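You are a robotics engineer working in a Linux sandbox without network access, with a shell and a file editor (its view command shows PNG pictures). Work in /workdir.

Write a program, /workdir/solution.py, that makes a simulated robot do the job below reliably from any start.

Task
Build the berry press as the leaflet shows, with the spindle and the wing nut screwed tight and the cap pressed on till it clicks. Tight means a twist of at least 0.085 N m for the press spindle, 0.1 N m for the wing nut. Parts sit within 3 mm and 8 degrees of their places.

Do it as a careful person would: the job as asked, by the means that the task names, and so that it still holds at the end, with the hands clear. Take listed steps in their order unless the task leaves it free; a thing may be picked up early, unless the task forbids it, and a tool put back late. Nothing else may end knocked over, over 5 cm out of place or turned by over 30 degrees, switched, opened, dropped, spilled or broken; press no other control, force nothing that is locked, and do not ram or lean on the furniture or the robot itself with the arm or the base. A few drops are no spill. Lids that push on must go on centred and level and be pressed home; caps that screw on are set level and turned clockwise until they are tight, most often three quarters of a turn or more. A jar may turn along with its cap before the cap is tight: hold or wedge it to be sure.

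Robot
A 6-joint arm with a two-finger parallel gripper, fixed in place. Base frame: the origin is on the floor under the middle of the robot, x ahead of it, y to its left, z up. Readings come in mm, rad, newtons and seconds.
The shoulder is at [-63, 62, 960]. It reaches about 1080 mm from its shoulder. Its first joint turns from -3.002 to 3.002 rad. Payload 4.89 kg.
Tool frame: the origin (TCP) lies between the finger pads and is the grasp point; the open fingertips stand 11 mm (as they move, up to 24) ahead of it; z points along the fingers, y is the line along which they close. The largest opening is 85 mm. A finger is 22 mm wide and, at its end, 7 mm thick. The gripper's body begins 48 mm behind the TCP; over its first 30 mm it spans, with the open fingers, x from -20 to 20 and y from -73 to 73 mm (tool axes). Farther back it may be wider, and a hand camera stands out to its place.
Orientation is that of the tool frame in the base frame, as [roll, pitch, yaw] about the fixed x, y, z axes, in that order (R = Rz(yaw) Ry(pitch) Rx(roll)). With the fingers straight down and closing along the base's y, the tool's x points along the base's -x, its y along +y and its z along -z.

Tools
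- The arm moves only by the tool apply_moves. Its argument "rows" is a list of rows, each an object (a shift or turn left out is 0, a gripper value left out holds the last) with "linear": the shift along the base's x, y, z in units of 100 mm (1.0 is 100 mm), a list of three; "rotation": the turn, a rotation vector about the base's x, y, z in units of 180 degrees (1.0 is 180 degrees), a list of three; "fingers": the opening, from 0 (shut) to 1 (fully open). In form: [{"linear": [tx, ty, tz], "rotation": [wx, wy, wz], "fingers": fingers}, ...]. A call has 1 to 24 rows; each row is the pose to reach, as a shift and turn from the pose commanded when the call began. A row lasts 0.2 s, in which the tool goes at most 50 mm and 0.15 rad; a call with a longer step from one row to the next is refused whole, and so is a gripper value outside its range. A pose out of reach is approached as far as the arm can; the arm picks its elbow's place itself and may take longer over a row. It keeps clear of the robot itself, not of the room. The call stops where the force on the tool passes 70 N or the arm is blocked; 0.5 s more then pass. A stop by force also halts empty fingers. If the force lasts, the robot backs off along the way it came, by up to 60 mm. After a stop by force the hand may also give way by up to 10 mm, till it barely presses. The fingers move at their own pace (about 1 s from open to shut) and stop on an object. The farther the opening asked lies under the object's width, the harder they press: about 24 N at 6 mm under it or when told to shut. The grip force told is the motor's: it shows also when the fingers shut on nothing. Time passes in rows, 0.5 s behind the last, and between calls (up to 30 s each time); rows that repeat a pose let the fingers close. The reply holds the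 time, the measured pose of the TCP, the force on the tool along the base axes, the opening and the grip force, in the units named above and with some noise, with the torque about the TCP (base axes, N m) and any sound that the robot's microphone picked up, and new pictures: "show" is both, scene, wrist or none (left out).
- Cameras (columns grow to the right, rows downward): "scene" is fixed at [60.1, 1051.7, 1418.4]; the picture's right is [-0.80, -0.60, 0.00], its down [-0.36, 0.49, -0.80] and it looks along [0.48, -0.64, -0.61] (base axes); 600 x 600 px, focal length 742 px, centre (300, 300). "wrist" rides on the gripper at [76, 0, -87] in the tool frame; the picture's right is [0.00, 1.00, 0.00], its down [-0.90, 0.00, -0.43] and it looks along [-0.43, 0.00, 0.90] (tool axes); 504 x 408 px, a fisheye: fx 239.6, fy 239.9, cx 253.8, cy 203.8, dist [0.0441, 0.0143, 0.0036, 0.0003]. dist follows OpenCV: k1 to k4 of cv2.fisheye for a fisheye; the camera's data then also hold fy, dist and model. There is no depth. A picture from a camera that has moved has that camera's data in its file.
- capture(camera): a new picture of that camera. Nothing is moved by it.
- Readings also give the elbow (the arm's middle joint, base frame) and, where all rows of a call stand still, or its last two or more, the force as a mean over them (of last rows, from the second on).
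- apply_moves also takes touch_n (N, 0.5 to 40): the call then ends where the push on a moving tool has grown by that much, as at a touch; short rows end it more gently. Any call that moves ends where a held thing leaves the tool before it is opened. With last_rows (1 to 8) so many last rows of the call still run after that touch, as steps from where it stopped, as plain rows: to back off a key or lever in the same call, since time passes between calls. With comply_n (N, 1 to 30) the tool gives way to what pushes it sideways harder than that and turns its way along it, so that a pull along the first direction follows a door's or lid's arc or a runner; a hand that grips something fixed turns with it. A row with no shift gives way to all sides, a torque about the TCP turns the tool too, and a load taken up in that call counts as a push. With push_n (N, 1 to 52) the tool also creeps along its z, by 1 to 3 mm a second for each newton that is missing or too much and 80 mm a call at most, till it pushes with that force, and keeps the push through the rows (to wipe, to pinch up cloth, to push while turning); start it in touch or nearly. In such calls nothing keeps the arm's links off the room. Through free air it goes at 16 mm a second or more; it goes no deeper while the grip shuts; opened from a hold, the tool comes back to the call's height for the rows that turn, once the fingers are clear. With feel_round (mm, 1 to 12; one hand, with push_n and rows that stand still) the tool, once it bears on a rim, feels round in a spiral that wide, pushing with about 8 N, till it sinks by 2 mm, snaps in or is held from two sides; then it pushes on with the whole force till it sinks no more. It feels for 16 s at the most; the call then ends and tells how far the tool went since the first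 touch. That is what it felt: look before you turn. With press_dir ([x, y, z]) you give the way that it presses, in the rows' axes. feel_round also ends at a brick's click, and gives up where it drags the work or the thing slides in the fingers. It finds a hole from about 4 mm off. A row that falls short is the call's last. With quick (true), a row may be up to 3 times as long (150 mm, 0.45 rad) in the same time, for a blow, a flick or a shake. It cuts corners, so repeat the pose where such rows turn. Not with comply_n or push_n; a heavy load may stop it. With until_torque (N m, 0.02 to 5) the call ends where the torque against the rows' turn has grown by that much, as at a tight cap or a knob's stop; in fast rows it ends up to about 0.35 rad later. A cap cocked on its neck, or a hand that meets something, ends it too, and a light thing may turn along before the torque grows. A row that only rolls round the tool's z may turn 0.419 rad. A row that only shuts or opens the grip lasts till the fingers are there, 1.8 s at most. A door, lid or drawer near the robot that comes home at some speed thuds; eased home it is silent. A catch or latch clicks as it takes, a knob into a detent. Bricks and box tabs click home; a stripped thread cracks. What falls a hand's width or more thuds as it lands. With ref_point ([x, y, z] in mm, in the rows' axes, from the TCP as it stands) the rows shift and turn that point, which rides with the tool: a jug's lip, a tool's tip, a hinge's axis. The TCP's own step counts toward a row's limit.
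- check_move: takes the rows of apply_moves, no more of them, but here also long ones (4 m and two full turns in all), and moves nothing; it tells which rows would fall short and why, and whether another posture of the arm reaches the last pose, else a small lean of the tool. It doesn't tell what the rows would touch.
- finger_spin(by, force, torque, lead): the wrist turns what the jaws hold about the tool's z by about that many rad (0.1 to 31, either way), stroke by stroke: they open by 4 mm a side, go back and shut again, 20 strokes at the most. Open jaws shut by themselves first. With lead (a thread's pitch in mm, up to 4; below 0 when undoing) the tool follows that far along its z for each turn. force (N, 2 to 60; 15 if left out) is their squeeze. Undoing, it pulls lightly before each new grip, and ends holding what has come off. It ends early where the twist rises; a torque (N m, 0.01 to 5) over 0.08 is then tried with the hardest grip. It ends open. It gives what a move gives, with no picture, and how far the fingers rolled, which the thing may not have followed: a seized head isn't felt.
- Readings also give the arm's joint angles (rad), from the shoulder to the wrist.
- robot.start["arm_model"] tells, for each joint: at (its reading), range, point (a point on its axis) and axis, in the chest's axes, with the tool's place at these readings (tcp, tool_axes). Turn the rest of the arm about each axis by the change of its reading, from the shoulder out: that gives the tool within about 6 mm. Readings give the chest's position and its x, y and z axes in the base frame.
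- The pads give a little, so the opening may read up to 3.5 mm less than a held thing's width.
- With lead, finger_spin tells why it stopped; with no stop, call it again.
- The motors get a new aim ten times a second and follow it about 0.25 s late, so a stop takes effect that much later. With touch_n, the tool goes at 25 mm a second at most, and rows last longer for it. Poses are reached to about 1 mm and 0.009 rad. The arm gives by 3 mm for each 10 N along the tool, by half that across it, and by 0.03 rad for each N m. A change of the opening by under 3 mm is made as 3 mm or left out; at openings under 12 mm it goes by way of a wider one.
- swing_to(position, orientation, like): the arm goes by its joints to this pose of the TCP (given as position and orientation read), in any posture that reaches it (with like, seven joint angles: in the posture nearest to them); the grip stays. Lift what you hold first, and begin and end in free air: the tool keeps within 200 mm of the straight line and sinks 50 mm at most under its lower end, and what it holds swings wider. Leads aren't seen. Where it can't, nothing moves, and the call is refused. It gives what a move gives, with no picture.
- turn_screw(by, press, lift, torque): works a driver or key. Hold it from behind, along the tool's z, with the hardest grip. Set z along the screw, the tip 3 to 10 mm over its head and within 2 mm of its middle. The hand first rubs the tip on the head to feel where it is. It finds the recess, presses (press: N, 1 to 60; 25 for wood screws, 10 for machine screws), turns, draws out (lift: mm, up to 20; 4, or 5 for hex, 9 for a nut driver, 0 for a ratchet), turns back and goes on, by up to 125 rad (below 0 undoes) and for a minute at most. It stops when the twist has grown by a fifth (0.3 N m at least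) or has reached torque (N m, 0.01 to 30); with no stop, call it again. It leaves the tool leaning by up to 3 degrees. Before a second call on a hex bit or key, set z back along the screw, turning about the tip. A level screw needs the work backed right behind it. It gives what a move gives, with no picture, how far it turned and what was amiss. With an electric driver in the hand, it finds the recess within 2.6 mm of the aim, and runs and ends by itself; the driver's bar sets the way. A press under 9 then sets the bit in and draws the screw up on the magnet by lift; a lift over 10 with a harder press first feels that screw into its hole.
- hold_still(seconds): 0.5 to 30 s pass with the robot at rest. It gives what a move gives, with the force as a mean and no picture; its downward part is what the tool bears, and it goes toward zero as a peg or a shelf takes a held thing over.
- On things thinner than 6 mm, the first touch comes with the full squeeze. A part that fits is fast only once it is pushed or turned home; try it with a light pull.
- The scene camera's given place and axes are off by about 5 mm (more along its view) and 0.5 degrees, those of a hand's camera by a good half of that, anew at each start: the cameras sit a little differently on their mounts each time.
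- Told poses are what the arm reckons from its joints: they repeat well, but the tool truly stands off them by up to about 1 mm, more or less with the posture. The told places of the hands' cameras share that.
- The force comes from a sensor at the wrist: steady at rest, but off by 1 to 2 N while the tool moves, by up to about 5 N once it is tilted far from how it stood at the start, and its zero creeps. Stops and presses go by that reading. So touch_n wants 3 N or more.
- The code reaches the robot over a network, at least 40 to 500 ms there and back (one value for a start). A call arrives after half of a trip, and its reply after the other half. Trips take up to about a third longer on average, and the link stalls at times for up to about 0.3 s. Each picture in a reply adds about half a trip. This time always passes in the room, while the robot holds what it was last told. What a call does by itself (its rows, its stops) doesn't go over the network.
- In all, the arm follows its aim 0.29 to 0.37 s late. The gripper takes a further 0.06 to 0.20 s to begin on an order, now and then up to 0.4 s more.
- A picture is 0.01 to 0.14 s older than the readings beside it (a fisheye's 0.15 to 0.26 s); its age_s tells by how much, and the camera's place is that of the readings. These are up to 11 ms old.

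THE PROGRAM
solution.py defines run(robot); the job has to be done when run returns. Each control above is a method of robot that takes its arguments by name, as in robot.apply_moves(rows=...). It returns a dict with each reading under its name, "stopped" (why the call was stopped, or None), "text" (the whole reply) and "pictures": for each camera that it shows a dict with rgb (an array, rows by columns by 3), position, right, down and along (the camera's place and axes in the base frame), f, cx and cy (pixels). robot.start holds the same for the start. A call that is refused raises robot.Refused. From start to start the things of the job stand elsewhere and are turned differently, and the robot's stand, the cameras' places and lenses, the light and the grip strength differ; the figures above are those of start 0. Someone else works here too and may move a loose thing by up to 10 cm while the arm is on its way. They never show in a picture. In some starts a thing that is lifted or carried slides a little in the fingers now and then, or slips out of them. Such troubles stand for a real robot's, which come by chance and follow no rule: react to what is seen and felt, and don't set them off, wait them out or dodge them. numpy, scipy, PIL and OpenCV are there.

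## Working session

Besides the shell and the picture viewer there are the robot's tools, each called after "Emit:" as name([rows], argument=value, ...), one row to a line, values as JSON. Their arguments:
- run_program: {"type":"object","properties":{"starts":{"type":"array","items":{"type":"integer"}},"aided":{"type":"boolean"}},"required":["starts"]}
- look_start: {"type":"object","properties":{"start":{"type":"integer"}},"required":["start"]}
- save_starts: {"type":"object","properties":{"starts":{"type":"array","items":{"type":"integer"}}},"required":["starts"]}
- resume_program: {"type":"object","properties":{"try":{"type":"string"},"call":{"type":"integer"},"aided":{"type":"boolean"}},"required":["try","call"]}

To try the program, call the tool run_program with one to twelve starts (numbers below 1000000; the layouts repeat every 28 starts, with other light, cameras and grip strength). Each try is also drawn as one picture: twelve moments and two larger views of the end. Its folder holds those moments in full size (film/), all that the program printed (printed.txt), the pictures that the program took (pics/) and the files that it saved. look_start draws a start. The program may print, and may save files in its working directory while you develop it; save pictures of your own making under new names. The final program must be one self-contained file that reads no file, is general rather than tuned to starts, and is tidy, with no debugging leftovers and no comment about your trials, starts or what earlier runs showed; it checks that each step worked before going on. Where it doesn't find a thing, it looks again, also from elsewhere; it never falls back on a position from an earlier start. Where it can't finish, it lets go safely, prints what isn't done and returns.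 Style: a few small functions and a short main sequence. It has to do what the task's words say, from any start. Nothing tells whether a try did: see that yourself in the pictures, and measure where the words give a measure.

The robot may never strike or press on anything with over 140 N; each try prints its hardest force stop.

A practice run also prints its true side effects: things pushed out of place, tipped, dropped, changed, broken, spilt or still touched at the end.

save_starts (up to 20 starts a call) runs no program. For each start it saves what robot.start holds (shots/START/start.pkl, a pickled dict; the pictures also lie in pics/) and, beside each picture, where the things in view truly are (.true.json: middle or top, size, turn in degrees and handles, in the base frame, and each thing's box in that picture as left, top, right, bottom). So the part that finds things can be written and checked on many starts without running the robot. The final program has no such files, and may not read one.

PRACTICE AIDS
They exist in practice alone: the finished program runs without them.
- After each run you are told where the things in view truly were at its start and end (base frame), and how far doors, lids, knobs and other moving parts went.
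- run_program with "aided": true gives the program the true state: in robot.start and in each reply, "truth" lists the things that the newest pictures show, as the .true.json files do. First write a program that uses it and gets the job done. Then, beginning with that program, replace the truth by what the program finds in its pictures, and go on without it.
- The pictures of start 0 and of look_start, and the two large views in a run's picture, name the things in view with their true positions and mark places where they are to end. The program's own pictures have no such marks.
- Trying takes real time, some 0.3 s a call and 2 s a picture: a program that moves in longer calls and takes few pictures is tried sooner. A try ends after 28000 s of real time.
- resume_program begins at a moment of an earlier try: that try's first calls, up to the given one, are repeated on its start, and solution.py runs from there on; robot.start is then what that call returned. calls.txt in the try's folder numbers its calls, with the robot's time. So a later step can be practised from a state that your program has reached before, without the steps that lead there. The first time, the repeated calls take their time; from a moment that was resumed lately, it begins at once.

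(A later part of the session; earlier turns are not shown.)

```bash
cd /workdir && cat src/3_vision.py; cat w/d_stave.py w/drops3.py
```

```text
# ---------------------------------------------------------------- seeing

SURE = 0.2      # the score from which a thing counts as found
SEEN = 0.12     # the score from which it counts as seen where it was expected
CERTAIN = 0.33  # the same as SURE for a lying stave or spindle, which any long edge resembles


class View:
    """A wrist picture, with the camera's pose and a map of its edges."""

    def __init__(self, picture, hand, mount):
        self.lens, self.hand, self.mount = picture, hand, mount
        self.told = np.eye(4)
        axes = np.column_stack([picture["right"], picture["down"], picture["along"]])
        self.told[:3, :3], self.told[:3, 3] = Rotation.from_matrix(axes).as_matrix(), picture["position"]
        self.image = cv2.GaussianBlur(picture["rgb"].astype(np.float32), (0, 0), 0.7)
        gx, gy = (cv2.Sobel(self.image, -1, *order, scale=1 / 8) for order in ((1, 0), (0, 1)))
        doubled = (gx * gx - gy * gy).sum(2) + 2j * (gx * gy).sum(2)
        crest = abs(doubled) / (cv2.dilate(abs(doubled), np.ones((3, 3))) + 1)
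        doubled *= crest / (abs(doubled) + 80)
        self.edge_map = np.dstack([doubled.real, doubled.imag])

    @property
    def camera(self):
        return self.told @ self.mount

    def project(self, points, nudge=np.eye(4)):
        q, lens = apply(inv(self.camera @ nudge), points), self.lens
        off_axis = np.hypot(q[..., 0], q[..., 1]) + 1e-9
        angle = np.arctan2(off_axis, q[..., 2])
        scale = angle * np.polyval([*lens["dist"][::-1], 1], angle ** 2) / off_axis
        return q[..., :2] * scale[..., None] * (lens["f"], lens["fy"]) + (lens["cx"], lens["cy"])

    def in_frame(self, pixels):
        size = np.array(self.image.shape[1::-1])
        offset = pixels - size / 2
        return (abs(offset) < size / 2 - 4).all(-1) & (norm(offset, axis=-1) < 0.51 * size[0])

    def visible(self, thing, others=()):
        """The thing's edge samples, in its own frame, that nothing hides; foreshortened edges get fewer."""
        eye = self.camera[:3, 3]
        edges = own_edges(thing.kind, apply(inv(thing.pose), eye))
        points = apply(thing.pose, edges[:, :3])
        rays = points - eye
        lengths = norm(np.cross(edges[:, 3:] @ thing.pose[:3, :3].T, rays), axis=1) / norm(rays, axis=1)
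        seen = self.in_frame(self.project(points)) & (np.diff(np.cumsum(lengths).round(), prepend=0) > 0)
        ray = thing.at - eye
        for other in (self.hand, *others):
            nearest = eye + ray * np.clip((other.at - eye) @ ray / (ray @ ray), 0, 1)
            if norm(other.at - nearest) > other.kind.radius + thing.kind.radius:
                continue
            back = inv(other.pose)
            for solid in other.kind.solids:
                seen[seen] = ~solid.hides(apply(back, points[seen]), apply(back, eye))
        return edges[seen]

    def trace(self, pose, edges):
        """Where the edge samples fall in the picture, and their normals there."""
        pixels = self.project(apply(pose, edges[:, :3]))
        along = self.project(apply(pose, edges[:, :3] + 0.2 * edges[:, 3:])) - pixels
        return pixels, along[:, ::-1] * (-1, 1) / (norm(along, axis=1)[:, None] + 1e-9)

    def best_shift(self, pixels, normals, slide):
        """The shift, of up to slide pixels, that lays an outline best on the picture's edges."""
        pixels, normals = (a[::1 + len(a) // 300] for a in (pixels, normals))
        shifts = np.mgrid[-slide:slide + 1, -slide:slide + 1].reshape(2, -1).T
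        support = (sample(self.edge_map, pixels + shifts[:, None]) * doubled_angle(normals)).sum((1, 2))
        support = cv2.GaussianBlur(support.reshape(2 * slide + 1, -1), (0, 0), 1.0).ravel()
        return shifts[np.argmax(support * (1 - 0.1 * norm(shifts, axis=1) / max(slide, 1)))]

    def snap(self, pose, edges, reach, slide):
        """The picture's edges nearest to the model's: their pixels, normals and weights."""
        pixels, normals = self.trace(pose, edges)
        pixels += self.best_shift(pixels, normals, slide)
        steps = np.arange(-reach - 1, reach + 1.01, 0.25)
        line = pixels[:, None] + normals[:, None] * steps[:, None]
        profile = sum(sample(self.image, line + k * normals[:, None, ::-1] * (1, -1)) for k in (-1, 0, 1)) / 3
        slope = norm(profile[:, 4:] - profile[:, :-4], axis=2)
        before, here, after, steps = slope[:, :-2], slope[:, 1:-1], slope[:, 2:], steps[3:-3]
        peaks = np.sqrt(here) * (here >= before) * (here > after)
        pick = np.arange(len(edges)), np.argmax(peaks * np.exp(-(steps / reach) ** 2), 1)
        fine = (before - after)[pick] / np.minimum((before + after - 2 * here)[pick], -1e-6) / 8
        weights = (peaks[pick] / 4.5).clip(0, 1) ** 2 * 100 / (len(edges) + 30)
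        return pixels + normals * (steps[pick[1]] + fine.clip(-0.25, 0.25))[:, None], normals, weights

    def shown(self, pose, edges):
        """For each edge sample, how well the picture shows an edge that runs the same way (-1 to 1), and that way."""
        pixels, normals = self.trace(pose, edges)
        ways = doubled_angle(normals)
        return (sample(self.edge_map, pixels[None])[0] * ways).sum(1), ways

    def support(self, pose, edges):
        """How many of the samples the picture shows; what lines of one direction alone give doesn't count."""
        shown, ways = self.shown(pose, edges)
        return shown.sum() - norm((shown - shown.mean()) @ ways)


def sample(image, pixels):
    return cv2.remap(image, pixels.astype(np.float32), None, cv2.INTER_CUBIC)


def doubled_angle(v):
    x, y = v[..., :1], v[..., 1:]
    return np.concatenate([x * x - y * y, 2 * x * y], -1) / (x * x + y * y + 1e-9)


def own_edges(kind, eye):
    edges = np.vstack([solid.edges(eye) for solid in kind.solids])
    for solid in kind.solids:
        edges = edges[~solid.hides(edges[:, :3], eye)]
    return edges


def sightings(views, thing, others):
    return [(view, edges) for view in views if len(edges := view.visible(thing, others))]


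def highlight(view, pose):
    """How well a picture shows a bright line between darker flanks all along the spindle, and not past its ends."""
    along = np.arange(-8.0, 148)
    axis, across = apply(pose, np.outer(along, UP)), np.cross(pose[:3, 2], pose[:3, 3] - view.camera[:3, 3])
    flank = np.outer(np.where(abs(along - 71) < 59, 6, 4), across / norm(across))
    pixels = view.project([axis - flank, axis, axis + flank])
    left, middle, right = sample(view.image, pixels).mean(2)
    ridge = np.tanh((middle - np.maximum(left, right)) / 40) * view.in_frame(pixels[1])
    return 0.5 * np.mean(ridge * np.sign(69.5 - abs(along - 69.5)))


def rated(views, thing, others=()):
    """The thing, scored by how much of its outline the pictures show."""
    if thing.gleams:
        return Thing(thing.kind, thing.pose, np.mean([highlight(view, thing.pose) for view in views]))
    seen = sightings(views, thing, others)
    shown = sum(view.support(thing.pose, edges) for view, edges in seen)
    return Thing(thing.kind, thing.pose, shown / (sum(len(edges) for _, edges in seen) + 5))


def best(things):
    return max(things, key=lambda thing: thing.score)


def nudged(pose, step):
    """The pose shifted by step[:3] and turned by step[3:6] hundredths of a radian, in the base's axes."""
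    return frame(pose[:3, 3] + step[:3], step[3:6] / 100) @ shifted(pose, -pose[:3, 3])


def fit_highlight(views, thing, freedom):
    def placed(x):
        middle = frame(thing.kind.height / 2 * UP)
        return rated(views, Thing(thing.kind, nudged(thing.pose @ middle, x * freedom) @ inv(middle)))

    result = minimize(lambda x: x @ x / 1e3 - placed(x).score, np.zeros(6), method="Nelder-Mead",
                      options=dict(initial_simplex=np.eye(7, 6, -1), xatol=0.02, fatol=5e-4))
    return placed(result.x)


def fit(views, thing, freedom, others=(), slide=6, mount_freedom=0.0):
    """The thing at the pose that fits the pictures best. freedom: how far each of nudged's steps may go."""
    if thing.gleams:
        return fit_highlight(views, thing, freedom)
    spread = np.r_[freedom, np.zeros(6) + mount_freedom].astype(float)
    x, free, mount = np.zeros(12), np.flatnonzero(spread), views[0].mount
    for reach, slide in ((1, slide), (3, slide // 2), (2.5, 0), (2, 0), (1.5, 0)):
        pose = nudged(thing.pose, x)
        seen = sightings(views, Thing(thing.kind, pose), others)
        if not seen:
            return Thing(thing.kind, thing.pose, 0.0)
        found = [view.snap(pose, edges, reach, slide) for view, edges in seen]
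        weights = np.concatenate([weight for _, _, weight in found])

        def misses(step):
            at, nudge = nudged(thing.pose, x + step), frame(step[6:9], step[9:] / 100)
            return np.concatenate([((view.project(apply(at, edges[:, :3]), nudge) - pixels) * normals).sum(1)
                                   for (view, edges), (pixels, normals, _) in zip(seen, found)])

        miss = misses(np.zeros(12))
        slopes = np.column_stack([misses(0.1 * np.eye(12)[k]) - miss for k in free]) / 0.1
        prior, step = 1 / spread[free] ** 2, np.zeros(12)
        for tolerance in np.geomspace(reach + slide, reach / 3, 10):
            trust = slopes.T * weights / (1 + ((miss + slopes @ step[free]) / tolerance) ** 2)
            step[free] = -np.linalg.solve(trust @ slopes + np.diag(prior), trust @ miss + prior * x[free])
        x += step
        if np.any(mount_freedom):
            mount[:] = mount @ frame(step[6:9], step[9:] / 100)
    return rated(views, Thing(thing.kind, nudged(thing.pose, x)), others)


class Sweep:
    """The edges that some pictures show in level slices of a region, for sliding a part's outline over."""
    CELL = 2.0

    def __init__(self, views, low, high):
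        self.views, self.slices = views, {}
        lines = [a + self.CELL * np.arange((b - a) // (4 * self.CELL) * 4) for a, b in zip(low, high)]
        self.grid = np.dstack(np.meshgrid(*lines, indexing="ij"))

    def slice(self, z):
        z = self.CELL * round(z / self.CELL)
        if z not in self.slices:
            size = self.grid.shape[1::-1]
            points = np.pad(cv2.resize(self.grid, None, fx=0.25, fy=0.25), ((0, 0), (0, 0), (0, 1)), constant_values=z)
            total, weights = 0, 0.15
            for view in self.views:
                pixels, ray = view.project(points), view.camera[:3, 3] - points
                weight = view.in_frame(pixels) * (pixels[..., 1] < 232) * (ray[..., 2] / norm(ray, axis=2)).clip(0) ** 4
                flat = sample(view.image, cv2.resize(pixels, size))
                gx, gy = (cv2.Sobel(flat, -1, *order, scale=1 / 8) for order in ((0, 1), (1, 0)))
                doubled = np.dstack([(gx * gx - gy * gy).sum(2), 2 * (gx * gy).sum(2)])
                weight = cv2.resize(weight.astype(np.float32), size)[..., None]
                total, weights = total + weight * doubled / (norm(doubled, axis=2)[..., None] + 100), weights + weight
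            self.slices[z] = total / weights
        return self.slices[z]

    def scores(self, kind, pose):
        """How well the outline from above fits, with the pose shifted to each cell."""
        edges = own_edges(kind, 1e4 * pose[2, :3])
        edges = edges[abs(edges[:, 3:] @ pose[2, :3]) < 0.8]
        points = apply(pose, edges[:, :3])
        edges, points = (a[::1 + len(a) // 100] for a in (edges, points))
        votes = -doubled_angle((edges[:, 3:] @ pose[:3, :3].T)[:, :2]).astype(np.float32)
        total = np.zeros(self.grid.shape[:2], np.float32)
        for point, vote in zip(points, votes):
            i, j = np.round(point[:2] / self.CELL).astype(int)
            cut = self.slice(point[2])[max(i, 0):len(total) + min(i, 0), max(j, 0):total.shape[1] + min(j, 0)]
            total[max(-i, 0):, max(-j, 0):][:len(cut), :cut.shape[1]] += cut[..., 0] * vote[0] + cut[..., 1] * vote[1]
        return total / len(points)

    def candidates(self, kind, poses):
        """The places at which one of the poses fits better than round about, the best first."""
        scores = np.array([self.scores(kind, pose) for pose in poses])
        top = scores.max(0)
        peaks = map(tuple, np.argwhere(top == cv2.dilate(top, np.ones((9, 9)))))
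        for i, j in sorted(peaks, key=lambda cell: -top[cell]):
            yield Thing(kind, shifted(poses[scores[:, i, j].argmax()], (*self.grid[i, j], 0)), top[i, j])


def fit_pan(views, guess, others=(), mount_freedom=0.0):
    """The pan near the guess: first its place, then the least turn that suits its sockets."""
    outline = Kind("rings", RIM_AND_BOSS) if guess.kind is PAN else guess.kind
    pose = fit(views, Thing(outline, guess.pose), (9, 9, 0.3, 0, 0, 0), others, 14, mount_freedom).pose
    turns = np.radians(np.arange(-18, 18, 1.5))
    turned = best(rated(views[:3], Thing(guess.kind, pose @ spin(turn)), others) for turn in turns)
    return fit(views, turned, (2, 2, 0.3, 0, 0, 3), others, 0, mount_freedom)


def calibrate(views, guess):
    """The empty pan's pose, its spout included; the camera's mount, which the views share, is corrected with it."""
    mount, trials = views[0].mount, []
    for ahead in range(-15, 16, 5):
        mount[:] = frame((0, 0, ahead))
        trials.append((fit_pan(views, guess, (), (3, 3, 3, 0.6, 0.6, 0.6)), mount.copy()))
    pan, mount[:] = max(trials, key=lambda trial: trial[0].score)
    spout = best(rated(views, Thing(Kind("spout", SPOUT), pan.pose @ spin(k * PI / 5))) for k in range(10))
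    return Thing(PAN, spout.pose, pan.score)


def nearest_views(views, thing, count=3):
    def distance(view):
        pixel = view.project(thing.at + 20 * UP)
        return norm(view.camera[:3, 3] - thing.at) + 1e3 * (not view.in_frame(pixel) or pixel[1] > 235)
    return sorted(views, key=distance)[:count]


@lru_cache
def in_holder(kind):
    return Kind(kind.name, kind.solids + kind.holder.solids, kind.period) if kind.holder else kind


def resting(kind, heading, tilt, top, roll=0):
    """The pose in which a part rests on a level top."""
    pose = spin(heading) @ frame(turn=(0, tilt, 0)) @ spin(roll)
    return raised(pose, top - Thing(kind, pose).bottom)


def leaning_poses(kind):
    """The ways in which a part may lean against an edge of the board."""
    return [spin(k * PI / 4) @ frame((0, 0, TABLE_TOP + 6), (lean, 0, 0)) for k in range(8) for lean in kind.leans]


def resting_poses(kind, tilt=0):
    """Poses that stand for all the ways in which a part may rest at this tilt, whichever end is which."""
    headings = np.arange(0, PI if tilt else kind.period or 0.1, PI / 12 if kind is CAP else PI / 24)
    tops = [BOARD_TOP] if kind.holder or kind.name == PAN.name else [TABLE_TOP + 5] if tilt else [TABLE_TOP, BOARD_TOP]
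    rolls = (0, PI / 2) if tilt and kind.period else (0,)
    flat = [resting(kind, heading, tilt, top, roll) for top, heading, roll in product(tops, headings, rolls)]
    return flat + leaning_poses(kind)


def moved_to(thing, pose):
    """The thing at this pose, but with its middle where it was."""
    return Thing(thing.kind, shifted(pose, thing.middle - Thing(thing.kind, pose).middle))


def settled(thing):
    """The thing resting flat on the table or the board."""
    level = moved_to(thing, resting(thing.kind, thing.heading, thing.tilt, 0))
    return Thing(thing.kind, raised(level.pose, min(TABLE_TOP - level.bottom, BOARD_TOP - level.bottom, key=abs)))


def end_for_end(thing):
    return Thing(thing.kind, thing.pose @ frame(thing.kind.height * UP, (PI, 0, 0)), thing.score)


def orient_nut(views, nut, others):
    """The wing nut with its ends the right way round: the wings sit nearer its top."""
    return max(nut, end_for_end(nut), key=lambda way: fit(views, way, (2, 2, 1, 0, 0, 3), others, 2).score)


def orient_cap(views, cap):
    """The cap with its ends the right way round: the open one has a dark middle."""
    def facing(view, way):
        ray = way.at - view.camera[:3, 3]
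        return ray @ way.pose[:3, 2] / norm(ray)

    view, way = max(product(views, (cap, end_for_end(cap))), key=lambda pair: facing(*pair))
    middle, face = (np.median(sample(view.image, view.project(apply(way.pose, np.insert(ring(radius), 2, 0, 1)))[None]))
                    for radius in (2, 7.5))
    return way if middle < 0.75 * face else end_for_end(way)


def orient_by_mark(views, part):
    """A stave or the spindle with its ends the right way round: the colour changes along the stud or the thread."""
    def contrast(way):
        pixels = [view.project(apply(way.pose, lines)) for view in views]
        changes = sum((np.diff(sample(view.image, along), axis=0) ** 2).sum() for view, along in zip(views, pixels))
        return changes * (3 + way.pose[2, 2])   # in doubt, it is upright

    x, low, high = part.kind.mark
    lines = np.linspace([(-x, 0, low), (x, 0, low)], [(-x, 0, high), (x, 0, high)], 40)
    return max(part, end_for_end(part), key=contrast)


def propped_spindle(views, pan, place):
    """The likeliest way in which the spindle, dropped at this place, stands against the pan or leans on the basket."""
    outside = [(82, 92, 0), (86, 92, -0.75)] + [(65, 92, -lean) for lean in (0.3, 0.45, 0.6, 0.75, 0.9)]
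    inside = [(37, 70, lean) for lean in (0.2, 0.35, 0.5, 0.65)]
    poses = [pan.pose @ spin(turn) @ frame((radius, 0, 92), skew * UP) @ frame(turn=(0, lean, 0))
             @ frame(-rise / np.cos(lean) * UP) for radius, rise, lean in outside + inside
             for turn in np.arange(0, 2 * PI, 10 / radius) for skew in np.linspace(-1.25, 1.25, 11)]
    poses.sort(key=lambda pose: norm(pose[:2, 3] - place))
    return best(fit(nearest_views(views, pan), Thing(SPINDLE, pose), (5, 5, 4, 12, 12, 0)) for pose in poses[:1200])


def fit_resting(views, guess, others, close=False):
    """The part near the guess: flat on the table or the board, unless it fits clearly better tilted."""
    kind, level, slide = guess.kind, frame(guess.at, guess.heading * UP), 8 if close else 3

    def fit_flat(start, slide=slide):
        return fit(views, start, (5, 5, 0.3, 0, 0, 8 * start.has_heading), others, slide)

    def fit_free(start):
        return fit(views, start, (5, 5, 4, 12, 12, 8 * start.has_heading), others, slide)

    if guess.bottom > BOARD_TOP + 15:
        return fit_free(guess)
    if kind.holder and not guess.lies:
        level[2, 3] = BOARD_TOP
        found = fit_flat(Thing(in_holder(kind), level))
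        if close and found.score < SURE:
            leans = -0.28, -0.14, 0.14, 0.28
            leaning = [fit_free(Thing(kind, level @ frame(turn=(0, lean, 0)))) for lean in leans]
            beside = [fit_flat(Thing(kind, level @ frame((lean * kind.height, 0, 0)))) for lean in leans]
            found = best([found, fit_free(guess)] + leaning + beside)
        return Thing(kind, found.pose, found.score)
    if kind.holder:     # fallen, it may reach further either way, lie across something or be rolled over by its stud
        guess = best(fit_free(Thing(kind, guess.pose @ frame(along * UP))) for along in (-16, -8, 0, 8, 16))
        for axis, turns in (level[:3, 1], (-0.25, 0, 0.25)), (guess.pose[:3, 2], (-0.6, 0, 0.6, 1.5)):
            guess = best(fit_free(moved_to(guess, frame(turn=turn * axis) @ guess.pose)) for turn in turns)
    if kind is CAP:
        ways = resting_poses(kind)[:1] + resting_poses(kind, PI / 2)[::2]
        guess = best(fit_flat(settled(moved_to(guess, way))) for way in ways)
    leaning = [Thing(kind, shifted(pose, guess.at * (1, 1, 0))) for pose in leaning_poses(kind)]
    free = best(map(fit_free, [guess] + leaning))
    if leaning:
        free = best([free, fit_free(free)])
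    if len(kind.rests) > 1:
        free = best([free, fit_free(end_for_end(free))])
    flat = fit_flat(settled(free), 2)
    return flat if flat.score > 0.85 * free.score else free
_DROPS, _CLEAR, _END = [('stave', n) for n in (1, 4, 7, 10, 13)], 100, HOOP
_lu0, _seen, _drop = line_up, [], []
def line_up(bench, seat, period):
    name = bench.load.kind.name; _seen.append(name); n = _seen.count(name)
    if (name, n) in _DROPS: _drop.append(bench)
    try: return _lu0(bench, seat, period)
    finally: _drop.clear()
_fo0 = Arm.follow
def _follow(arm, path, opening=None, **k):
    if not _drop: return _fo0(arm, path, opening, **k)
    b = _drop.pop(); rng = np.random.default_rng(int(abs(arm.pose[:3, 3]).sum() * 10) + len(_seen))
    ok = [i for i, p in enumerate(path) if norm(b.carried(p)[0].at[:2] - b.pan.at[:2]) > _CLEAR and i > 2]
    i = int(rng.choice(ok)) if ok else 0; i = max(i - 2, 0)
    if i > 15: _fo0(arm, path[:i - 6]); path, i = path[i - 6:], 6
    rows = [dict(linear=list((p[:3, 3] - arm.aim[:3, 3]) / 100), rotation=list(turn_of(p @ inv(arm.aim)) / PI), **({'fingers': (b.load.width + 25) / 85} if j >= i else {})) for j, p in enumerate(path[:i + 4])]
    _p('FAULT drop False', b.load.kind.name, 'at', b.carried(path[min(i + 2, len(path) - 1)])[0].at.round(), 'pan', b.pan.at.round())
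    arm.call('apply_moves', rows=rows); arm.set_fingers(0)
    return False
Arm.follow = _follow
_install0 = install
def install(bench, kind, seat, action):
    if kind is _END: raise Stuck('end of test')
    return _install0(bench, kind, seat, action)
_locate0, _lost = Bench.locate, []
def _locate(b, thing):
    try: _locate0(b, thing)
    except Trouble:
        _lost.append(1)
        if len(_lost) > 1: raise Stuck('test: lost twice')
        raise
Bench.locate = _locate
def _obm(r, views, part):
    if part.slant > 0.1 or r is not part: _p('  mark False', _d(r), 'changed' * (r is not part))
_wrap(_G, 'orient_by_mark', _obm)
```

```bash
cd /workdir && cp -r src w/src_038 && ./mk.sh "w/d_stave.py w/drops3.py" && cat w/trace.py | head -80; cat w/rep.py; cat w/t82.py; cat w/ends.py
```

```text
1501 solution.py


# ======== DEV TRACE ========
import pickle as _pk, time as _tm, traceback as _tb, builtins as _bi
_LOG, _S = [], dict(built=[], fit=None, n=0, t=0.0, calls=0)
np.set_printoptions(precision=1, suppress=True, linewidth=200)
_TF = open('trace.txt', 'w')
def _p(*a): _bi.print(f"[{_S['t']:6.1f} c{_S['calls']}]", *a, file=_TF, flush=True)
def print(*a): _bi.print(*a); _bi.print(*a, file=_TF, flush=True)
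def _d(t): return f"{t.kind.name} {t.at.round(1)} yaw {np.degrees(yaw_of(t.pose)):.1f} tilt {np.degrees(norm(lean_of(t.pose[:3,2]))):.1f} s {t.score:.2f}"
def _m(a, b):
    m = inv(a) @ b
    return f"d{m[:3,3].round(1)} r{np.degrees(turn_of(m)).round(1)}"
def _wrap(owner, name, after):
    get, put = (owner.get, owner.__setitem__) if isinstance(owner, dict) else (lambda n: getattr(owner, n), lambda n, v: setattr(owner, n, v))
    f = get(name)
    def g(*a, **k):
        r = f(*a, **k); after(r, *a, **k); return r
    put(name, g)
_G = globals()
_wrap(_G, 'fit', lambda r, views, thing, *a, **k: _S.update(fit=(thing.pose.copy(), r)))
def _lastfit(): return f"{_m(_S['fit'][0], _S['fit'][1].pose)} s {_S['fit'][1].score:.2f}"
def _call(r, arm, control, **k):
    y = arm.reply; _S['t'] = y['time']; _S['calls'] += 1
    _LOG.append(('call', _S['calls'], control, {a: b for a, b in k.items() if a != 'rows'}, {a: b for a, b in y.items() if a not in ('pictures', 'truth')}))
    if 'rows' in k and k.get('touch_n', 0) > 5 or y['stopped'] and 'touch_n' not in k or y.get('heard') or control != 'apply_moves' or 'push_n' in k:
        _p('   call', control, {a: b for a, b in k.items() if a != 'rows'}, 'stopped:', y['stopped'], 'heard:', y.get('heard'), y['position'], 'F', y['wrist_force'], 'T', y['torque'], 'o', y['opening'],
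           [l for l in y['text'].split('\n') if l.split(':')[0] not in y and l.strip() and l.strip()[0] not in '[]'])
_wrap(Arm, 'call', _call)
def _view(v, arm):
    _S['calls'] += 1; _S['n'] += 1; _S['vpose'] = arm.pose; b = _S.get('bench')
    state = dict(mount=arm.mount.copy(), board=b.board and b.board.pose, pan=b.pan and b.pan.pose, loose=[(t.kind.name, t.pose) for t in b.loose],
                 built=list(_S['built']), truth=_S.get('truth'), load=b.load and (b.load.kind.name, b.load.pose, b.load.width, b.load.taken_at))
    _LOG.append(('view', _S['calls'], dict(v.lens, rgb=cv2.imencode('.png', v.lens['rgb'])[1]), arm.pose, arm.opening, state))
_wrap(Arm, 'view', _view)
_wrap(Bench, '__init__', lambda r, b, robot: _S.update(bench=b))
def _stock(r, b):
    _p('stock', _d(b.board), '|', _d(b.pan), 'mount', b.arm.mount[:3, 3], turn_of(b.arm.mount) * 100)
    _p('   staves', ' '.join(f'{t.score:.2f}' for t in b.loose if t.kind is STAVE))
    for t in b.loose:
        if t.kind is not STAVE: _p('  ', _d(t))
_wrap(Bench, 'take_stock', _stock)
for _n in ('fit_pan', 'fit_resting'): _wrap(_G, _n, lambda r, *a, **k: _S.update(found=r))
def _on(r, views, nut, others): _p('  nut ends', len(views), [round(float(fit(views, w, (2, 2, 1, 0, 0, 3), others, 2).score), 2) for w in (r, end_for_end(r))], 'slant %.0f' % np.degrees(r.slant), 'changed' * (r is not nut))
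_wrap(_G, 'orient_nut', _on)
def _oc(r, views, cap):
    view, way = max(product(views, (cap, end_for_end(cap))), key=lambda p: (p[1].at - p[0].camera[:3, 3]) @ p[1].pose[:3, 2] / norm(p[1].at - p[0].camera[:3, 3]))
    m, f = (np.median(sample(view.image, view.project(apply(way.pose, np.insert(ring(q), 2, 0, 1)))[None])) for q in (2, 7.5))
    _p('  cap ends', len(views), 'middle %.0f face %.0f' % (m, f), 'slant %.0f' % np.degrees(r.slant))
_wrap(_G, 'orient_cap', _oc)
_measure = Bench.measure
def _meas(b, thing, guess):
    old = guess.pose; sc = []; r0 = _G['rated']
    def rr(views, *a):
        t = r0(views, *a)
        if len(views) == 1: sc.append(round(float(t.score), 2))
        return t
    _G['rated'] = rr
    try: ok = _measure(b, thing, guess)
    finally: _G['rated'] = r0
    _p('measure', ok, _d(_S['found']), _m(old, _S['found'].pose), sc); return ok
Bench.measure = _meas
_wrap(Bench, 'has_stayed', lambda r, b, t, v: _p('  stayed', t.kind.name, r, _lastfit()))
def _lu(r, b, seat, period):
    t = b.carried(_S['vpose'])[0]; mid = apply(t.pose, [0, 0, t.kind.points[:, 2].max() / 2])
    for x in _S.get('truth') or []:
        if t.kind.name in x['name'] and norm(mid - x['centre']) < 20: _p('  load', t.kind.name, f"d{(x['centre'] - mid).round(1)} tilt {x['tilt']}")
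_wrap(_G, 'line_up', _lu)
_wrap(Bench, 'build_in', lambda r, b, part, seat: _S['built'].append((part.kind.name, seat)))
class _Proxy:
    def __init__(s, robot): s._r = robot
    def __getattr__(s, n): return getattr(s._r, n)
    def capture(s, **k):
        r = s._r.capture(**k); _S['truth'] = r.get('truth'); return r
_wrap(_G, 'sits_at', lambda r, b, part, seat: _p('  SITS', part.kind.name, r, _lastfit()))
_wrap(_G, 'choose_grip', lambda r, b, part, seat: _p('  grip w', r.width, *['yaw %.0f lean %.0f gap %.1f |' % (np.degrees(yaw_of(g @ DOWN)), np.degrees(norm(lean_of(-g[:3, 2]))), b.gaps(g, r.width + SLACK, 10, part).min()) for g in (r.here, r.there)], 'cost %.0f %.0f %.0f' % (r.cost, strain(r.here), crowding(b, part, r.here, r.width))))
_wrap(Arm, 'feel_to', lambda r, arm, goal: _p('  feel', round(r, 1), 'touch' if arm.reply['stopped'] else '', (arm.pose - goal)[:2, 3], 'F', arm.reply['wrist_force'], 'o', arm.opening))
_run = run
def run(robot):
    t0 = _tm.process_time()
import re,sys,glob
for f in sorted(glob.glob(f'/workdir/runs/{sys.argv[1]}_*/trace.txt')):
    T=open(f).read().split('\n'); print('==',f.split('/')[-2],[l for l in T if l.startswith(('The press','Stopped','Trace'))], T[-2][:9])
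    for l in T:
        n=lambda p: [float(x) for x in re.search(p,l).group(1).split()]
        odd=l.startswith('Trying') or 'False' in l or "'feel_round': 6" in l or 'thud' in l or 'crack' in l
        if ' SITS ' in l: odd|=float(l.split()[-1])<0.22 or max(map(abs,n(r' d\[(.*?)\]')))>1.9 or max(map(abs,n(r' r\[(.*?)\]')))>4
        if ' stayed ' in l: odd|=float(l.split()[-1])<0.2 or max(map(abs,n(r' d\[(.*?)\]')))>1.9
        if ' load ' in l: odd|=max(map(abs,n(r' d\[(.*?)\]')))>2.2
        if ' measure ' in l: odd|=float(re.search(r' s (\S+)',l).group(1))<0.25
        if ' grip w' in l and 'plate' not in prev: odd|=min(float(x) for x in re.findall(r'gap (\S+)',l))<0.5
        if ' feel ' in l: odd|=float(l.split('feel')[1].split()[0])>60
        if odd: print('  ',(prev.split(']')[1].split('[')[0][8:] if ' grip w' in l else ''),re.sub(r'\s+',' ',l)[:int(sys.argv[2]) if len(sys.argv)>2 else 125])
        prev=l
# way up of every stave as it sat in the pan: contrast at the stud's place against the mirrored place
exec(open('/workdir/w/lab.py').read())
import re
def contrast(views,way,x=7,z0=44,z1=57):
    lines=np.linspace([(-x,0,z0),(x,0,z0)],[(-x,0,z1),(x,0,z1)],40)
    return sum((np.diff(sample(v.image,v.project(apply(way.pose,lines))),axis=0)**2).sum() for v in views)
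allr=[]; allh=[]
for d in sorted(sum((glob.glob(f'/workdir/runs/{r}_*/log.pkl') for r in sys.argv[1:]),[])):
    run=d.split('/')[3]; tr=open(f'/workdir/runs/{run}/trace.txt').read(); L=Log(run); r=[]; h=[]
    for k,c in enumerate(int(c) for c in re.findall(r'c(\d+)\]   SITS stave True',tr)):
        ids=[i for i in L.ids if i<=c][-2:]; st=L.raw[[i for i in L.ids if i>c][0]][5]
        s=Thing(STAVE,L.raw[ids[0]][5]['pan']@st['built'][k][1]); V=[L.view(i) for i in ids]
        r.append(contrast(V,s)/contrast(V,end_for_end(s)))
    for c,at in re.findall(r'c(\d+)\] measure True stave \[([^\]]*)\] yaw \S+ tilt 0.0',tr):
        c=int(c); ids=[i for i in L.ids if i<=c][-2:]; st=L.raw[[i for i in L.ids if i>c][0]][5]; at=np.array(at.split(),float)
        p=[p for n,p in st['loose'] if n=='stave' and norm(p[:3,3]-at)<0.3]
        if p: s=Thing(STAVE,p[0]); V=[L.view(i) for i in ids]; h.append(contrast(V,s)/contrast(V,end_for_end(s)))
    allr+=r; allh+=h
    if min(r)<1.5 or min(h)<1.5 or 'stave slipped' in tr: print(run,'slip'*('stave slipped' in tr),'pan',np.round(r,1),'holder',np.round(h,1))
print(np.percentile(allr,[0,1,5,25,50]),np.percentile(allh,[0,1,5,25,50]),len(allr))
# sheet of each try's last wrist pictures of the finished press (cap check views)
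import sys,glob,cv2,numpy as np
ims=[]
for d in sorted(glob.glob(f'/workdir/runs/{sys.argv[1]}_*')):
    p=sorted(glob.glob(d+'/pics/*wrist*.png'),key=lambda s:int(s.split('/')[-1].split('_')[0]))[-1]
    im=cv2.imread(p)[30:270,112:392]; im=cv2.resize(im,None,fx=1.4,fy=1.4,interpolation=cv2.INTER_CUBIC)
    cv2.putText(im,d.split('start')[-1],(5,22),0,0.7,(0,255,255),2); ims.append(im)
while len(ims)%4: ims.append(ims[0]*0)
cv2.imwrite('/workdir/w/a.png',np.vstack([np.hstack(ims[i:i+4]) for i in range(0,len(ims),4)]))
```

Emit:
run_program(starts=[171,174,177,180,183,189], aided=true)

```text
start 171: the program ran to its end; ended at 1590 s after 727 calls; force stops 0; side effects: none; picture: runs/039_start171/film.png
truly, at the start (base frame, mm): iron press pan middle [533.0, 615.0, 769.0], turned -90.0 degrees; oak stave middle [375.0, 900.0, 785.0], turned 0.0 degrees; oak stave middle [375.0, 855.0, 785.0], turned 0.0 degrees; oak stave middle [375.0, 810.0, 785.0], turned 0.0 degrees; oak stave middle [375.0, 765.0, 785.0], turned 0.0 degrees; oak stave middle [375.0, 720.0, 785.0], turned 0.0 degrees; oak stave middle [435.0, 900.0, 785.0], turned 0.0 degrees; oak stave middle [435.0, 855.0, 785.0], turned 0.0 degrees; oak stave middle [435.0, 810.0, 785.0], turned 0.0 degrees; oak stave middle [435.0, 765.0, 785.0], turned 0.0 degrees; oak stave middle [435.0, 720.0, 785.0], turned 0.0 degrees; steel hoop middle [545.0, 810.0, 757.0], turned -90.0 degrees; pressing plate middle [555.0, 310.0, 783.0], turned -90.0 degrees; pressing block middle [450.0, 405.0, 757.0], turned -90.0 degrees; pressing block middle [340.0, 422.0, 757.0], turned -24.0 degrees; thrust washer middle [525.0, 192.0, 750.0], turned -121.0 degrees
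truly, at the end (base frame, mm): iron press pan middle [533.0, 615.0, 769.0], turned -90.0 degrees; oak stave middle [542.0, 566.0, 809.0], turned 0.0 degrees; oak stave middle [543.0, 664.0, 809.0], turned 179.0 degrees; oak stave middle [514.0, 655.0, 809.0], turned 36.0 degrees; oak stave middle [496.0, 600.0, 809.0], turned 108.0 degrees; oak stave middle [571.0, 576.0, 809.0], turned 36.0 degrees; oak stave middle [589.0, 630.0, 809.0], turned 108.0 degrees; oak stave middle [589.0, 600.0, 809.0], turned -107.0 degrees; oak stave middle [588.0, 696.0, 776.0], turned -46.0 degrees; oak stave middle [496.0, 630.0, 809.0], turned -108.0 degrees; oak stave middle [514.0, 576.0, 809.0], turned -36.0 degrees; steel hoop middle [545.0, 810.0, 757.0], turned -90.0 degrees; pressing plate middle [555.0, 310.0, 783.0], turned -90.0 degrees; pressing block middle [450.0, 405.0, 757.0], turned -90.0 degrees; pressing block middle [340.0, 422.0, 757.0], turned -24.0 degrees; thrust washer middle [525.0, 192.0, 750.0], turned -119.0 degrees
Trying again: the stave slipped out of the fingers.
Trying again: the stave slipped out of the fingers.
Trying again: the stave is not at its seat.
Trying again: the stave slipped out of the fingers.
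Trying again: the stave was not found.
Trying again: the fingers missed the stave.
Trying again: the stave slipped out of the fingers.
Trying again: the stave slipped out of the fingers.
Trying again: the fingers missed the stave.
Trying again: the stave slipped out of the fingers.
Stopped: end of test. Not done: hoop, spindle, plate, block, block, washer, wing nut, cap.

start 174: the program ran to its end; ended at 2060 s after 994 calls; force stops 0; side effects: none; picture: runs/039_start174/film.png
truly, at the start (base frame, mm): iron press pan middle [529.0, 539.0, 769.0], turned -63.0 degrees; oak stave middle [475.0, 850.0, 785.0], turned 0.0 degrees; oak stave middle [475.0, 805.0, 785.0], turned 0.0 degrees; oak stave middle [475.0, 760.0, 785.0], turned 0.0 degrees; oak stave middle [475.0, 715.0, 785.0], turned 0.0 degrees; oak stave middle [475.0, 670.0, 785.0], turned 0.0 degrees; oak stave middle [535.0, 850.0, 785.0], turned 0.0 degrees; oak stave middle [535.0, 805.0, 785.0], turned 0.0 degrees; oak stave middle [535.0, 760.0, 785.0], turned 0.0 degrees; oak stave middle [535.0, 715.0, 785.0], turned 0.0 degrees; oak stave middle [535.0, 670.0, 785.0], turned 0.0 degrees; steel hoop middle [645.0, 760.0, 757.0], turned -90.0 degrees; pressing plate middle [655.0, 260.0, 783.0], turned -90.0 degrees; pressing block middle [550.0, 355.0, 757.0], turned -90.0 degrees; pressing block middle [447.0, 385.0, 757.0], turned 28.0 degrees; thrust washer middle [575.0, 77.0, 744.0], turned -22.0 degrees
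truly, at the end (base frame, mm): iron press pan middle [529.0, 539.0, 769.0], turned -63.0 degrees; oak stave middle [441.0, 806.0, 764.0], turned 180.0 degrees; oak stave middle [495.0, 565.0, 809.0], turned 63.0 degrees; oak stave middle [516.0, 587.0, 809.0], turned -153.0 degrees; oak stave middle [572.0, 577.0, 809.0], turned -45.0 degrees; oak stave middle [490.0, 536.0, 809.0], turned -81.0 degrees; oak stave middle [586.0, 551.0, 809.0], turned -81.0 degrees; oak stave middle [545.0, 591.0, 809.0], turned -9.0 degrees; oak stave middle [503.0, 510.0, 809.0], turned 135.0 degrees; steel hoop middle [645.0, 760.0, 757.0], turned -90.0 degrees; pressing plate middle [655.0, 260.0, 783.0], turned -90.0 degrees; pressing block middle [550.0, 355.0, 757.0], turned -90.0 degrees; pressing block middle [447.0, 385.0, 757.0], turned 28.0 degrees; thrust washer middle [575.0, 77.0, 744.0], turned -22.0 degrees; press spindle middle [660.0, 380.0, 821.0], turned -90.0 degrees; wing nut middle [480.0, 235.0, 758.0], turned -90.0 degrees
Trying again: the stave slipped out of the fingers.
Trying again: the stave slipped out of the fingers.
Trying again: the stave slipped out of the fingers.
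Trying again: the stave slipped out of the fingers.
Trying again: the fingers missed the stave.
Trying again: the fingers missed the stave.
Trying again: the fingers missed the stave.
Trying again: the arm stopped on its way (None).
Trying again: the fingers missed the stave.
Trying again: the fingers missed the stave.
Trying again: the fingers missed the stave.
Trying again: the fingers missed the stave.
Trying again: the fingers missed the stave.
Trying again: the fingers missed the stave.
Trying again: the stave slipped out of the fingers.
Trying again: the stave was not found.
Stopped: test: lost twice. Not done: stave, hoop, spindle, plate, block, block, washer, wing nut, cap.

start 177: the program ran to its end; ended at 939 s after 463 calls; force stops 0; side effects: none; picture: runs/039_start177/film.png
truly, at the start (base frame, mm): iron press pan middle [393.0, 592.0, 769.0], turned 102.0 degrees; oak stave middle [375.0, 900.0, 785.0], turned 0.0 degrees; oak stave middle [375.0, 855.0, 785.0], turned 0.0 degrees; oak stave middle [375.0, 810.0, 785.0], turned 0.0 degrees; oak stave middle [375.0, 765.0, 785.0], turned 0.0 degrees; oak stave middle [375.0, 720.0, 785.0], turned 0.0 degrees; oak stave middle [435.0, 900.0, 785.0], turned 0.0 degrees; oak stave middle [435.0, 855.0, 785.0], turned 0.0 degrees; oak stave middle [435.0, 810.0, 785.0], turned 0.0 degrees; oak stave middle [435.0, 765.0, 785.0], turned 0.0 degrees; oak stave middle [435.0, 720.0, 785.0], turned 0.0 degrees; steel hoop middle [545.0, 810.0, 757.0], turned -90.0 degrees; pressing plate middle [555.0, 310.0, 783.0], turned -90.0 degrees; pressing block middle [450.0, 405.0, 757.0], turned -90.0 degrees; pressing block middle [345.0, 397.0, 757.0], turned 167.0 degrees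; thrust washer middle [373.0, 182.0, 744.0], turned -82.0 degrees
truly, at the end (base frame, mm): iron press pan middle [393.0, 592.0, 769.0], turned 102.0 degrees; oak stave middle [374.0, 637.0, 809.0], turned 12.0 degrees; oak stave middle [526.0, 669.0, 757.0], turned -150.0 degrees; oak stave middle [419.0, 558.0, 809.0], turned -132.0 degrees; oak stave middle [375.0, 755.0, 784.0], turned 0.0 degrees; oak stave middle [425.0, 614.0, 809.0], turned -60.0 degrees; oak stave middle [527.0, 518.0, 761.0], turned -2.0 degrees; oak stave middle [335.0, 596.0, 809.0], turned -96.0 degrees; oak stave middle [363.0, 546.0, 809.0], turned -24.0 degrees; oak stave middle [451.0, 667.0, 761.0], turned -2.0 degrees; oak stave middle [347.0, 623.0, 809.0], turned 48.0 degrees; steel hoop middle [545.0, 810.0, 757.0], turned -90.0 degrees; pressing plate middle [555.0, 310.0, 783.0], turned -90.0 degrees; pressing block middle [450.0, 405.0, 757.0], turned -90.0 degrees; pressing block middle [345.0, 397.0, 757.0], turned 167.0 degrees; thrust washer middle [373.0, 182.0, 744.0], turned -82.0 degrees
Trying again: the stave slipped out of the fingers.
Trying again: the stave slipped out of the fingers.
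Trying again: the stave was not found.
Trying again: the stave slipped out of the fingers.
Stopped: the stave could not be stood up. Not done: stave, stave, stave, stave, hoop, spindle, plate, block, block, washer, wing nut, cap.

start 180: the program ran to its end; ended at 1198 s after 501 calls; force stops 0; side effects: none; picture: runs/039_start180/film.png
truly, at the start (base frame, mm): iron press pan middle [605.0, 470.0, 769.0], turned -90.0 degrees; oak stave middle [475.0, 800.0, 785.0], turned 0.0 degrees; oak stave middle [475.0, 755.0, 785.0], turned 0.0 degrees; oak stave middle [475.0, 710.0, 785.0], turned 0.0 degrees; oak stave middle [475.0, 665.0, 785.0], turned 0.0 degrees; oak stave middle [475.0, 620.0, 785.0], turned 0.0 degrees; oak stave middle [535.0, 800.0, 785.0], turned 0.0 degrees; oak stave middle [535.0, 755.0, 785.0], turned 0.0 degrees; oak stave middle [535.0, 710.0, 785.0], turned 0.0 degrees; oak stave middle [535.0, 665.0, 785.0], turned 0.0 degrees; oak stave middle [535.0, 620.0, 785.0], turned 0.0 degrees; steel hoop middle [443.0, 482.0, 757.0], turned 86.0 degrees; pressing plate middle [655.0, 210.0, 783.0], turned -90.0 degrees; pressing block middle [550.0, 305.0, 757.0], turned -90.0 degrees; pressing block middle [480.0, 305.0, 757.0], turned -90.0 degrees; thrust washer middle [704.0, 81.0, 744.0], turned -179.0 degrees
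truly, at the end (base frame, mm): iron press pan middle [605.0, 470.0, 769.0], turned -90.0 degrees; oak stave middle [615.0, 421.0, 809.0], turned 0.0 degrees; oak stave middle [545.0, 737.0, 761.0], turned 175.0 degrees; oak stave middle [586.0, 509.0, 809.0], turned 36.0 degrees; oak stave middle [569.0, 455.0, 809.0], turned 108.0 degrees; oak stave middle [618.0, 645.0, 757.0], turned -92.0 degrees; oak stave middle [644.0, 509.0, 809.0], turned 144.0 degrees; oak stave middle [537.0, 629.0, 782.0], turned 0.0 degrees; oak stave middle [535.0, 609.0, 784.0], turned 0.0 degrees; steel hoop middle [443.0, 482.0, 757.0], turned 86.0 degrees; pressing plate middle [655.0, 210.0, 783.0], turned -90.0 degrees; pressing block middle [550.0, 305.0, 757.0], turned -90.0 degrees; pressing block middle [480.0, 305.0, 757.0], turned -90.0 degrees; thrust washer middle [704.0, 81.0, 744.0], turned -179.0 degrees; press spindle middle [660.0, 330.0, 821.0], turned -90.0 degrees; wing nut middle [480.0, 185.0, 758.0], turned -90.0 degrees
Trying again: the stave slipped out of the fingers.
Trying again: the stave slipped out of the fingers.
Trying again: the stave slipped out of the fingers.
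Trying again: the fingers missed the stave.
Trying again: the stave was not found.
Trying again: the arm stopped on its way (None).
Trying again: the arm stopped on its way (None).
Trying again: the arm stopped on its way (None).
Trying again: the arm stopped on its way (None).
Trying again: the arm stopped on its way (None).
Trying again: the arm stopped on its way (None).
Trying again: the arm stopped on its way (None).
Trying again: the arm stopped on its way (None).
Stopped: the stave could not be fitted. Not done: stave, stave, stave, stave, hoop, spindle, plate, block, block, washer, wing nut, cap.

start 183: the program ran to its end; ended at 885 s after 418 calls; force stops 0; side effects: none; picture: runs/039_start183/film.png
truly, at the start (base frame, mm): iron press pan middle [541.0, 476.0, 769.0], turned 0.0 degrees; oak stave middle [425.0, 800.0, 785.0], turned 0.0 degrees; oak stave middle [425.0, 755.0, 785.0], turned 0.0 degrees; oak stave middle [425.0, 710.0, 785.0], turned 0.0 degrees; oak stave middle [425.0, 665.0, 785.0], turned 0.0 degrees; oak stave middle [425.0, 620.0, 785.0], turned 0.0 degrees; oak stave middle [485.0, 800.0, 785.0], turned 0.0 degrees; oak stave middle [485.0, 755.0, 785.0], turned 0.0 degrees; oak stave middle [485.0, 710.0, 785.0], turned 0.0 degrees; oak stave middle [485.0, 665.0, 785.0], turned 0.0 degrees; oak stave middle [485.0, 620.0, 785.0], turned 0.0 degrees; steel hoop middle [595.0, 710.0, 757.0], turned -90.0 degrees; pressing plate middle [530.0, 54.0, 773.0], turned 50.0 degrees; pressing block middle [500.0, 305.0, 757.0], turned -90.0 degrees; pressing block middle [399.0, 384.0, 757.0], turned 51.0 degrees; thrust washer middle [377.0, 244.0, 753.0], turned 135.0 degrees
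truly, at the end (base frame, mm): oak stave middle [453.0, 676.0, 759.0], turned -6.0 degrees; oak stave middle [556.0, 440.0, 809.0], turned 18.0 degrees; oak stave middle [386.0, 620.0, 763.0], turned -180.0 degrees; oak stave middle [498.0, 802.0, 762.0], turned 2.0 degrees; oak stave middle [474.0, 674.0, 786.0], turned 6.0 degrees; steel hoop middle [595.0, 710.0, 757.0], turned -90.0 degrees; pressing plate middle [530.0, 54.0, 773.0], turned 50.0 degrees; pressing block middle [399.0, 384.0, 757.0], turned 51.0 degrees; press spindle middle [610.0, 330.0, 821.0], turned -90.0 degrees
Trying again: the stave slipped out of the fingers.
Trying again: the stave slipped out of the fingers.
Trying again: the stave slipped out of the fingers.
Trying again: the stave slipped out of the fingers.
Trying again: the stave was not found.
Stopped: test: lost twice. Not done: stave, stave, stave, stave, hoop, spindle, plate, block, block, washer, wing nut, cap.

start 189: the program ran to its end; ended at 1457 s after 606 calls; force stops 0; side effects: none; picture: runs/039_start189/film.png
truly, at the start (base frame, mm): iron press pan middle [519.0, 565.0, 769.0], turned -84.0 degrees; oak stave middle [375.0, 850.0, 785.0], turned 0.0 degrees; oak stave middle [375.0, 805.0, 785.0], turned 0.0 degrees; oak stave middle [375.0, 760.0, 785.0], turned 0.0 degrees; oak stave middle [375.0, 715.0, 785.0], turned 0.0 degrees; oak stave middle [375.0, 670.0, 785.0], turned 0.0 degrees; oak stave middle [435.0, 850.0, 785.0], turned 0.0 degrees; oak stave middle [435.0, 805.0, 785.0], turned 0.0 degrees; oak stave middle [435.0, 760.0, 785.0], turned 0.0 degrees; oak stave middle [435.0, 715.0, 785.0], turned 0.0 degrees; oak stave middle [435.0, 670.0, 785.0], turned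 0.0 degrees; steel hoop middle [545.0, 760.0, 757.0], turned -90.0 degrees; pressing plate middle [555.0, 260.0, 783.0], turned -90.0 degrees; pressing block middle [450.0, 355.0, 757.0], turned -90.0 degrees; pressing block middle [351.0, 338.0, 757.0], turned -155.0 degrees; thrust washer middle [558.0, 143.0, 750.0], turned -48.0 degrees
truly, at the end (base frame, mm): iron press pan middle [519.0, 565.0, 769.0], turned -84.0 degrees; oak stave middle [535.0, 518.0, 809.0], turned 7.0 degrees; oak stave middle [577.0, 556.0, 809.0], turned 79.0 degrees; oak stave middle [497.0, 602.0, 809.0], turned 42.0 degrees; oak stave middle [561.0, 530.0, 809.0], turned 43.0 degrees; oak stave middle [574.0, 586.0, 809.0], turned 115.0 degrees; oak stave middle [482.0, 575.0, 809.0], turned -102.0 degrees; oak stave middle [511.0, 746.0, 764.0], turned 96.0 degrees; oak stave middle [553.0, 608.0, 809.0], turned -30.0 degrees; oak stave middle [485.0, 546.0, 809.0], turned -66.0 degrees; oak stave middle [524.0, 614.0, 809.0], turned 6.0 degrees; steel hoop middle [545.0, 760.0, 757.0], turned -90.0 degrees; pressing block middle [450.0, 355.0, 757.0], turned -90.0 degrees; pressing block middle [351.0, 338.0, 757.0], turned -155.0 degrees; wing nut middle [333.0, 236.0, 758.0], turned 176.0 degrees; berry press board middle [475.0, 520.0, 751.0], turned -90.0 degrees
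Trying again: the stave slipped out of the fingers.
Trying again: the fingers missed the stave.
Trying again: the stave slipped out of the fingers.
Trying again: the stave slipped out of the fingers.
Trying again: the stave slipped out of the fingers.
Trying again: the fingers missed the stave.
Trying again: the stave slipped out of the fingers.
Trying again: the fingers missed the stave.
Trying again: the stave was not found.
Stopped: test: lost twice. Not done: stave, hoop, spindle, plate, block, block, washer, wing nut, cap.
```

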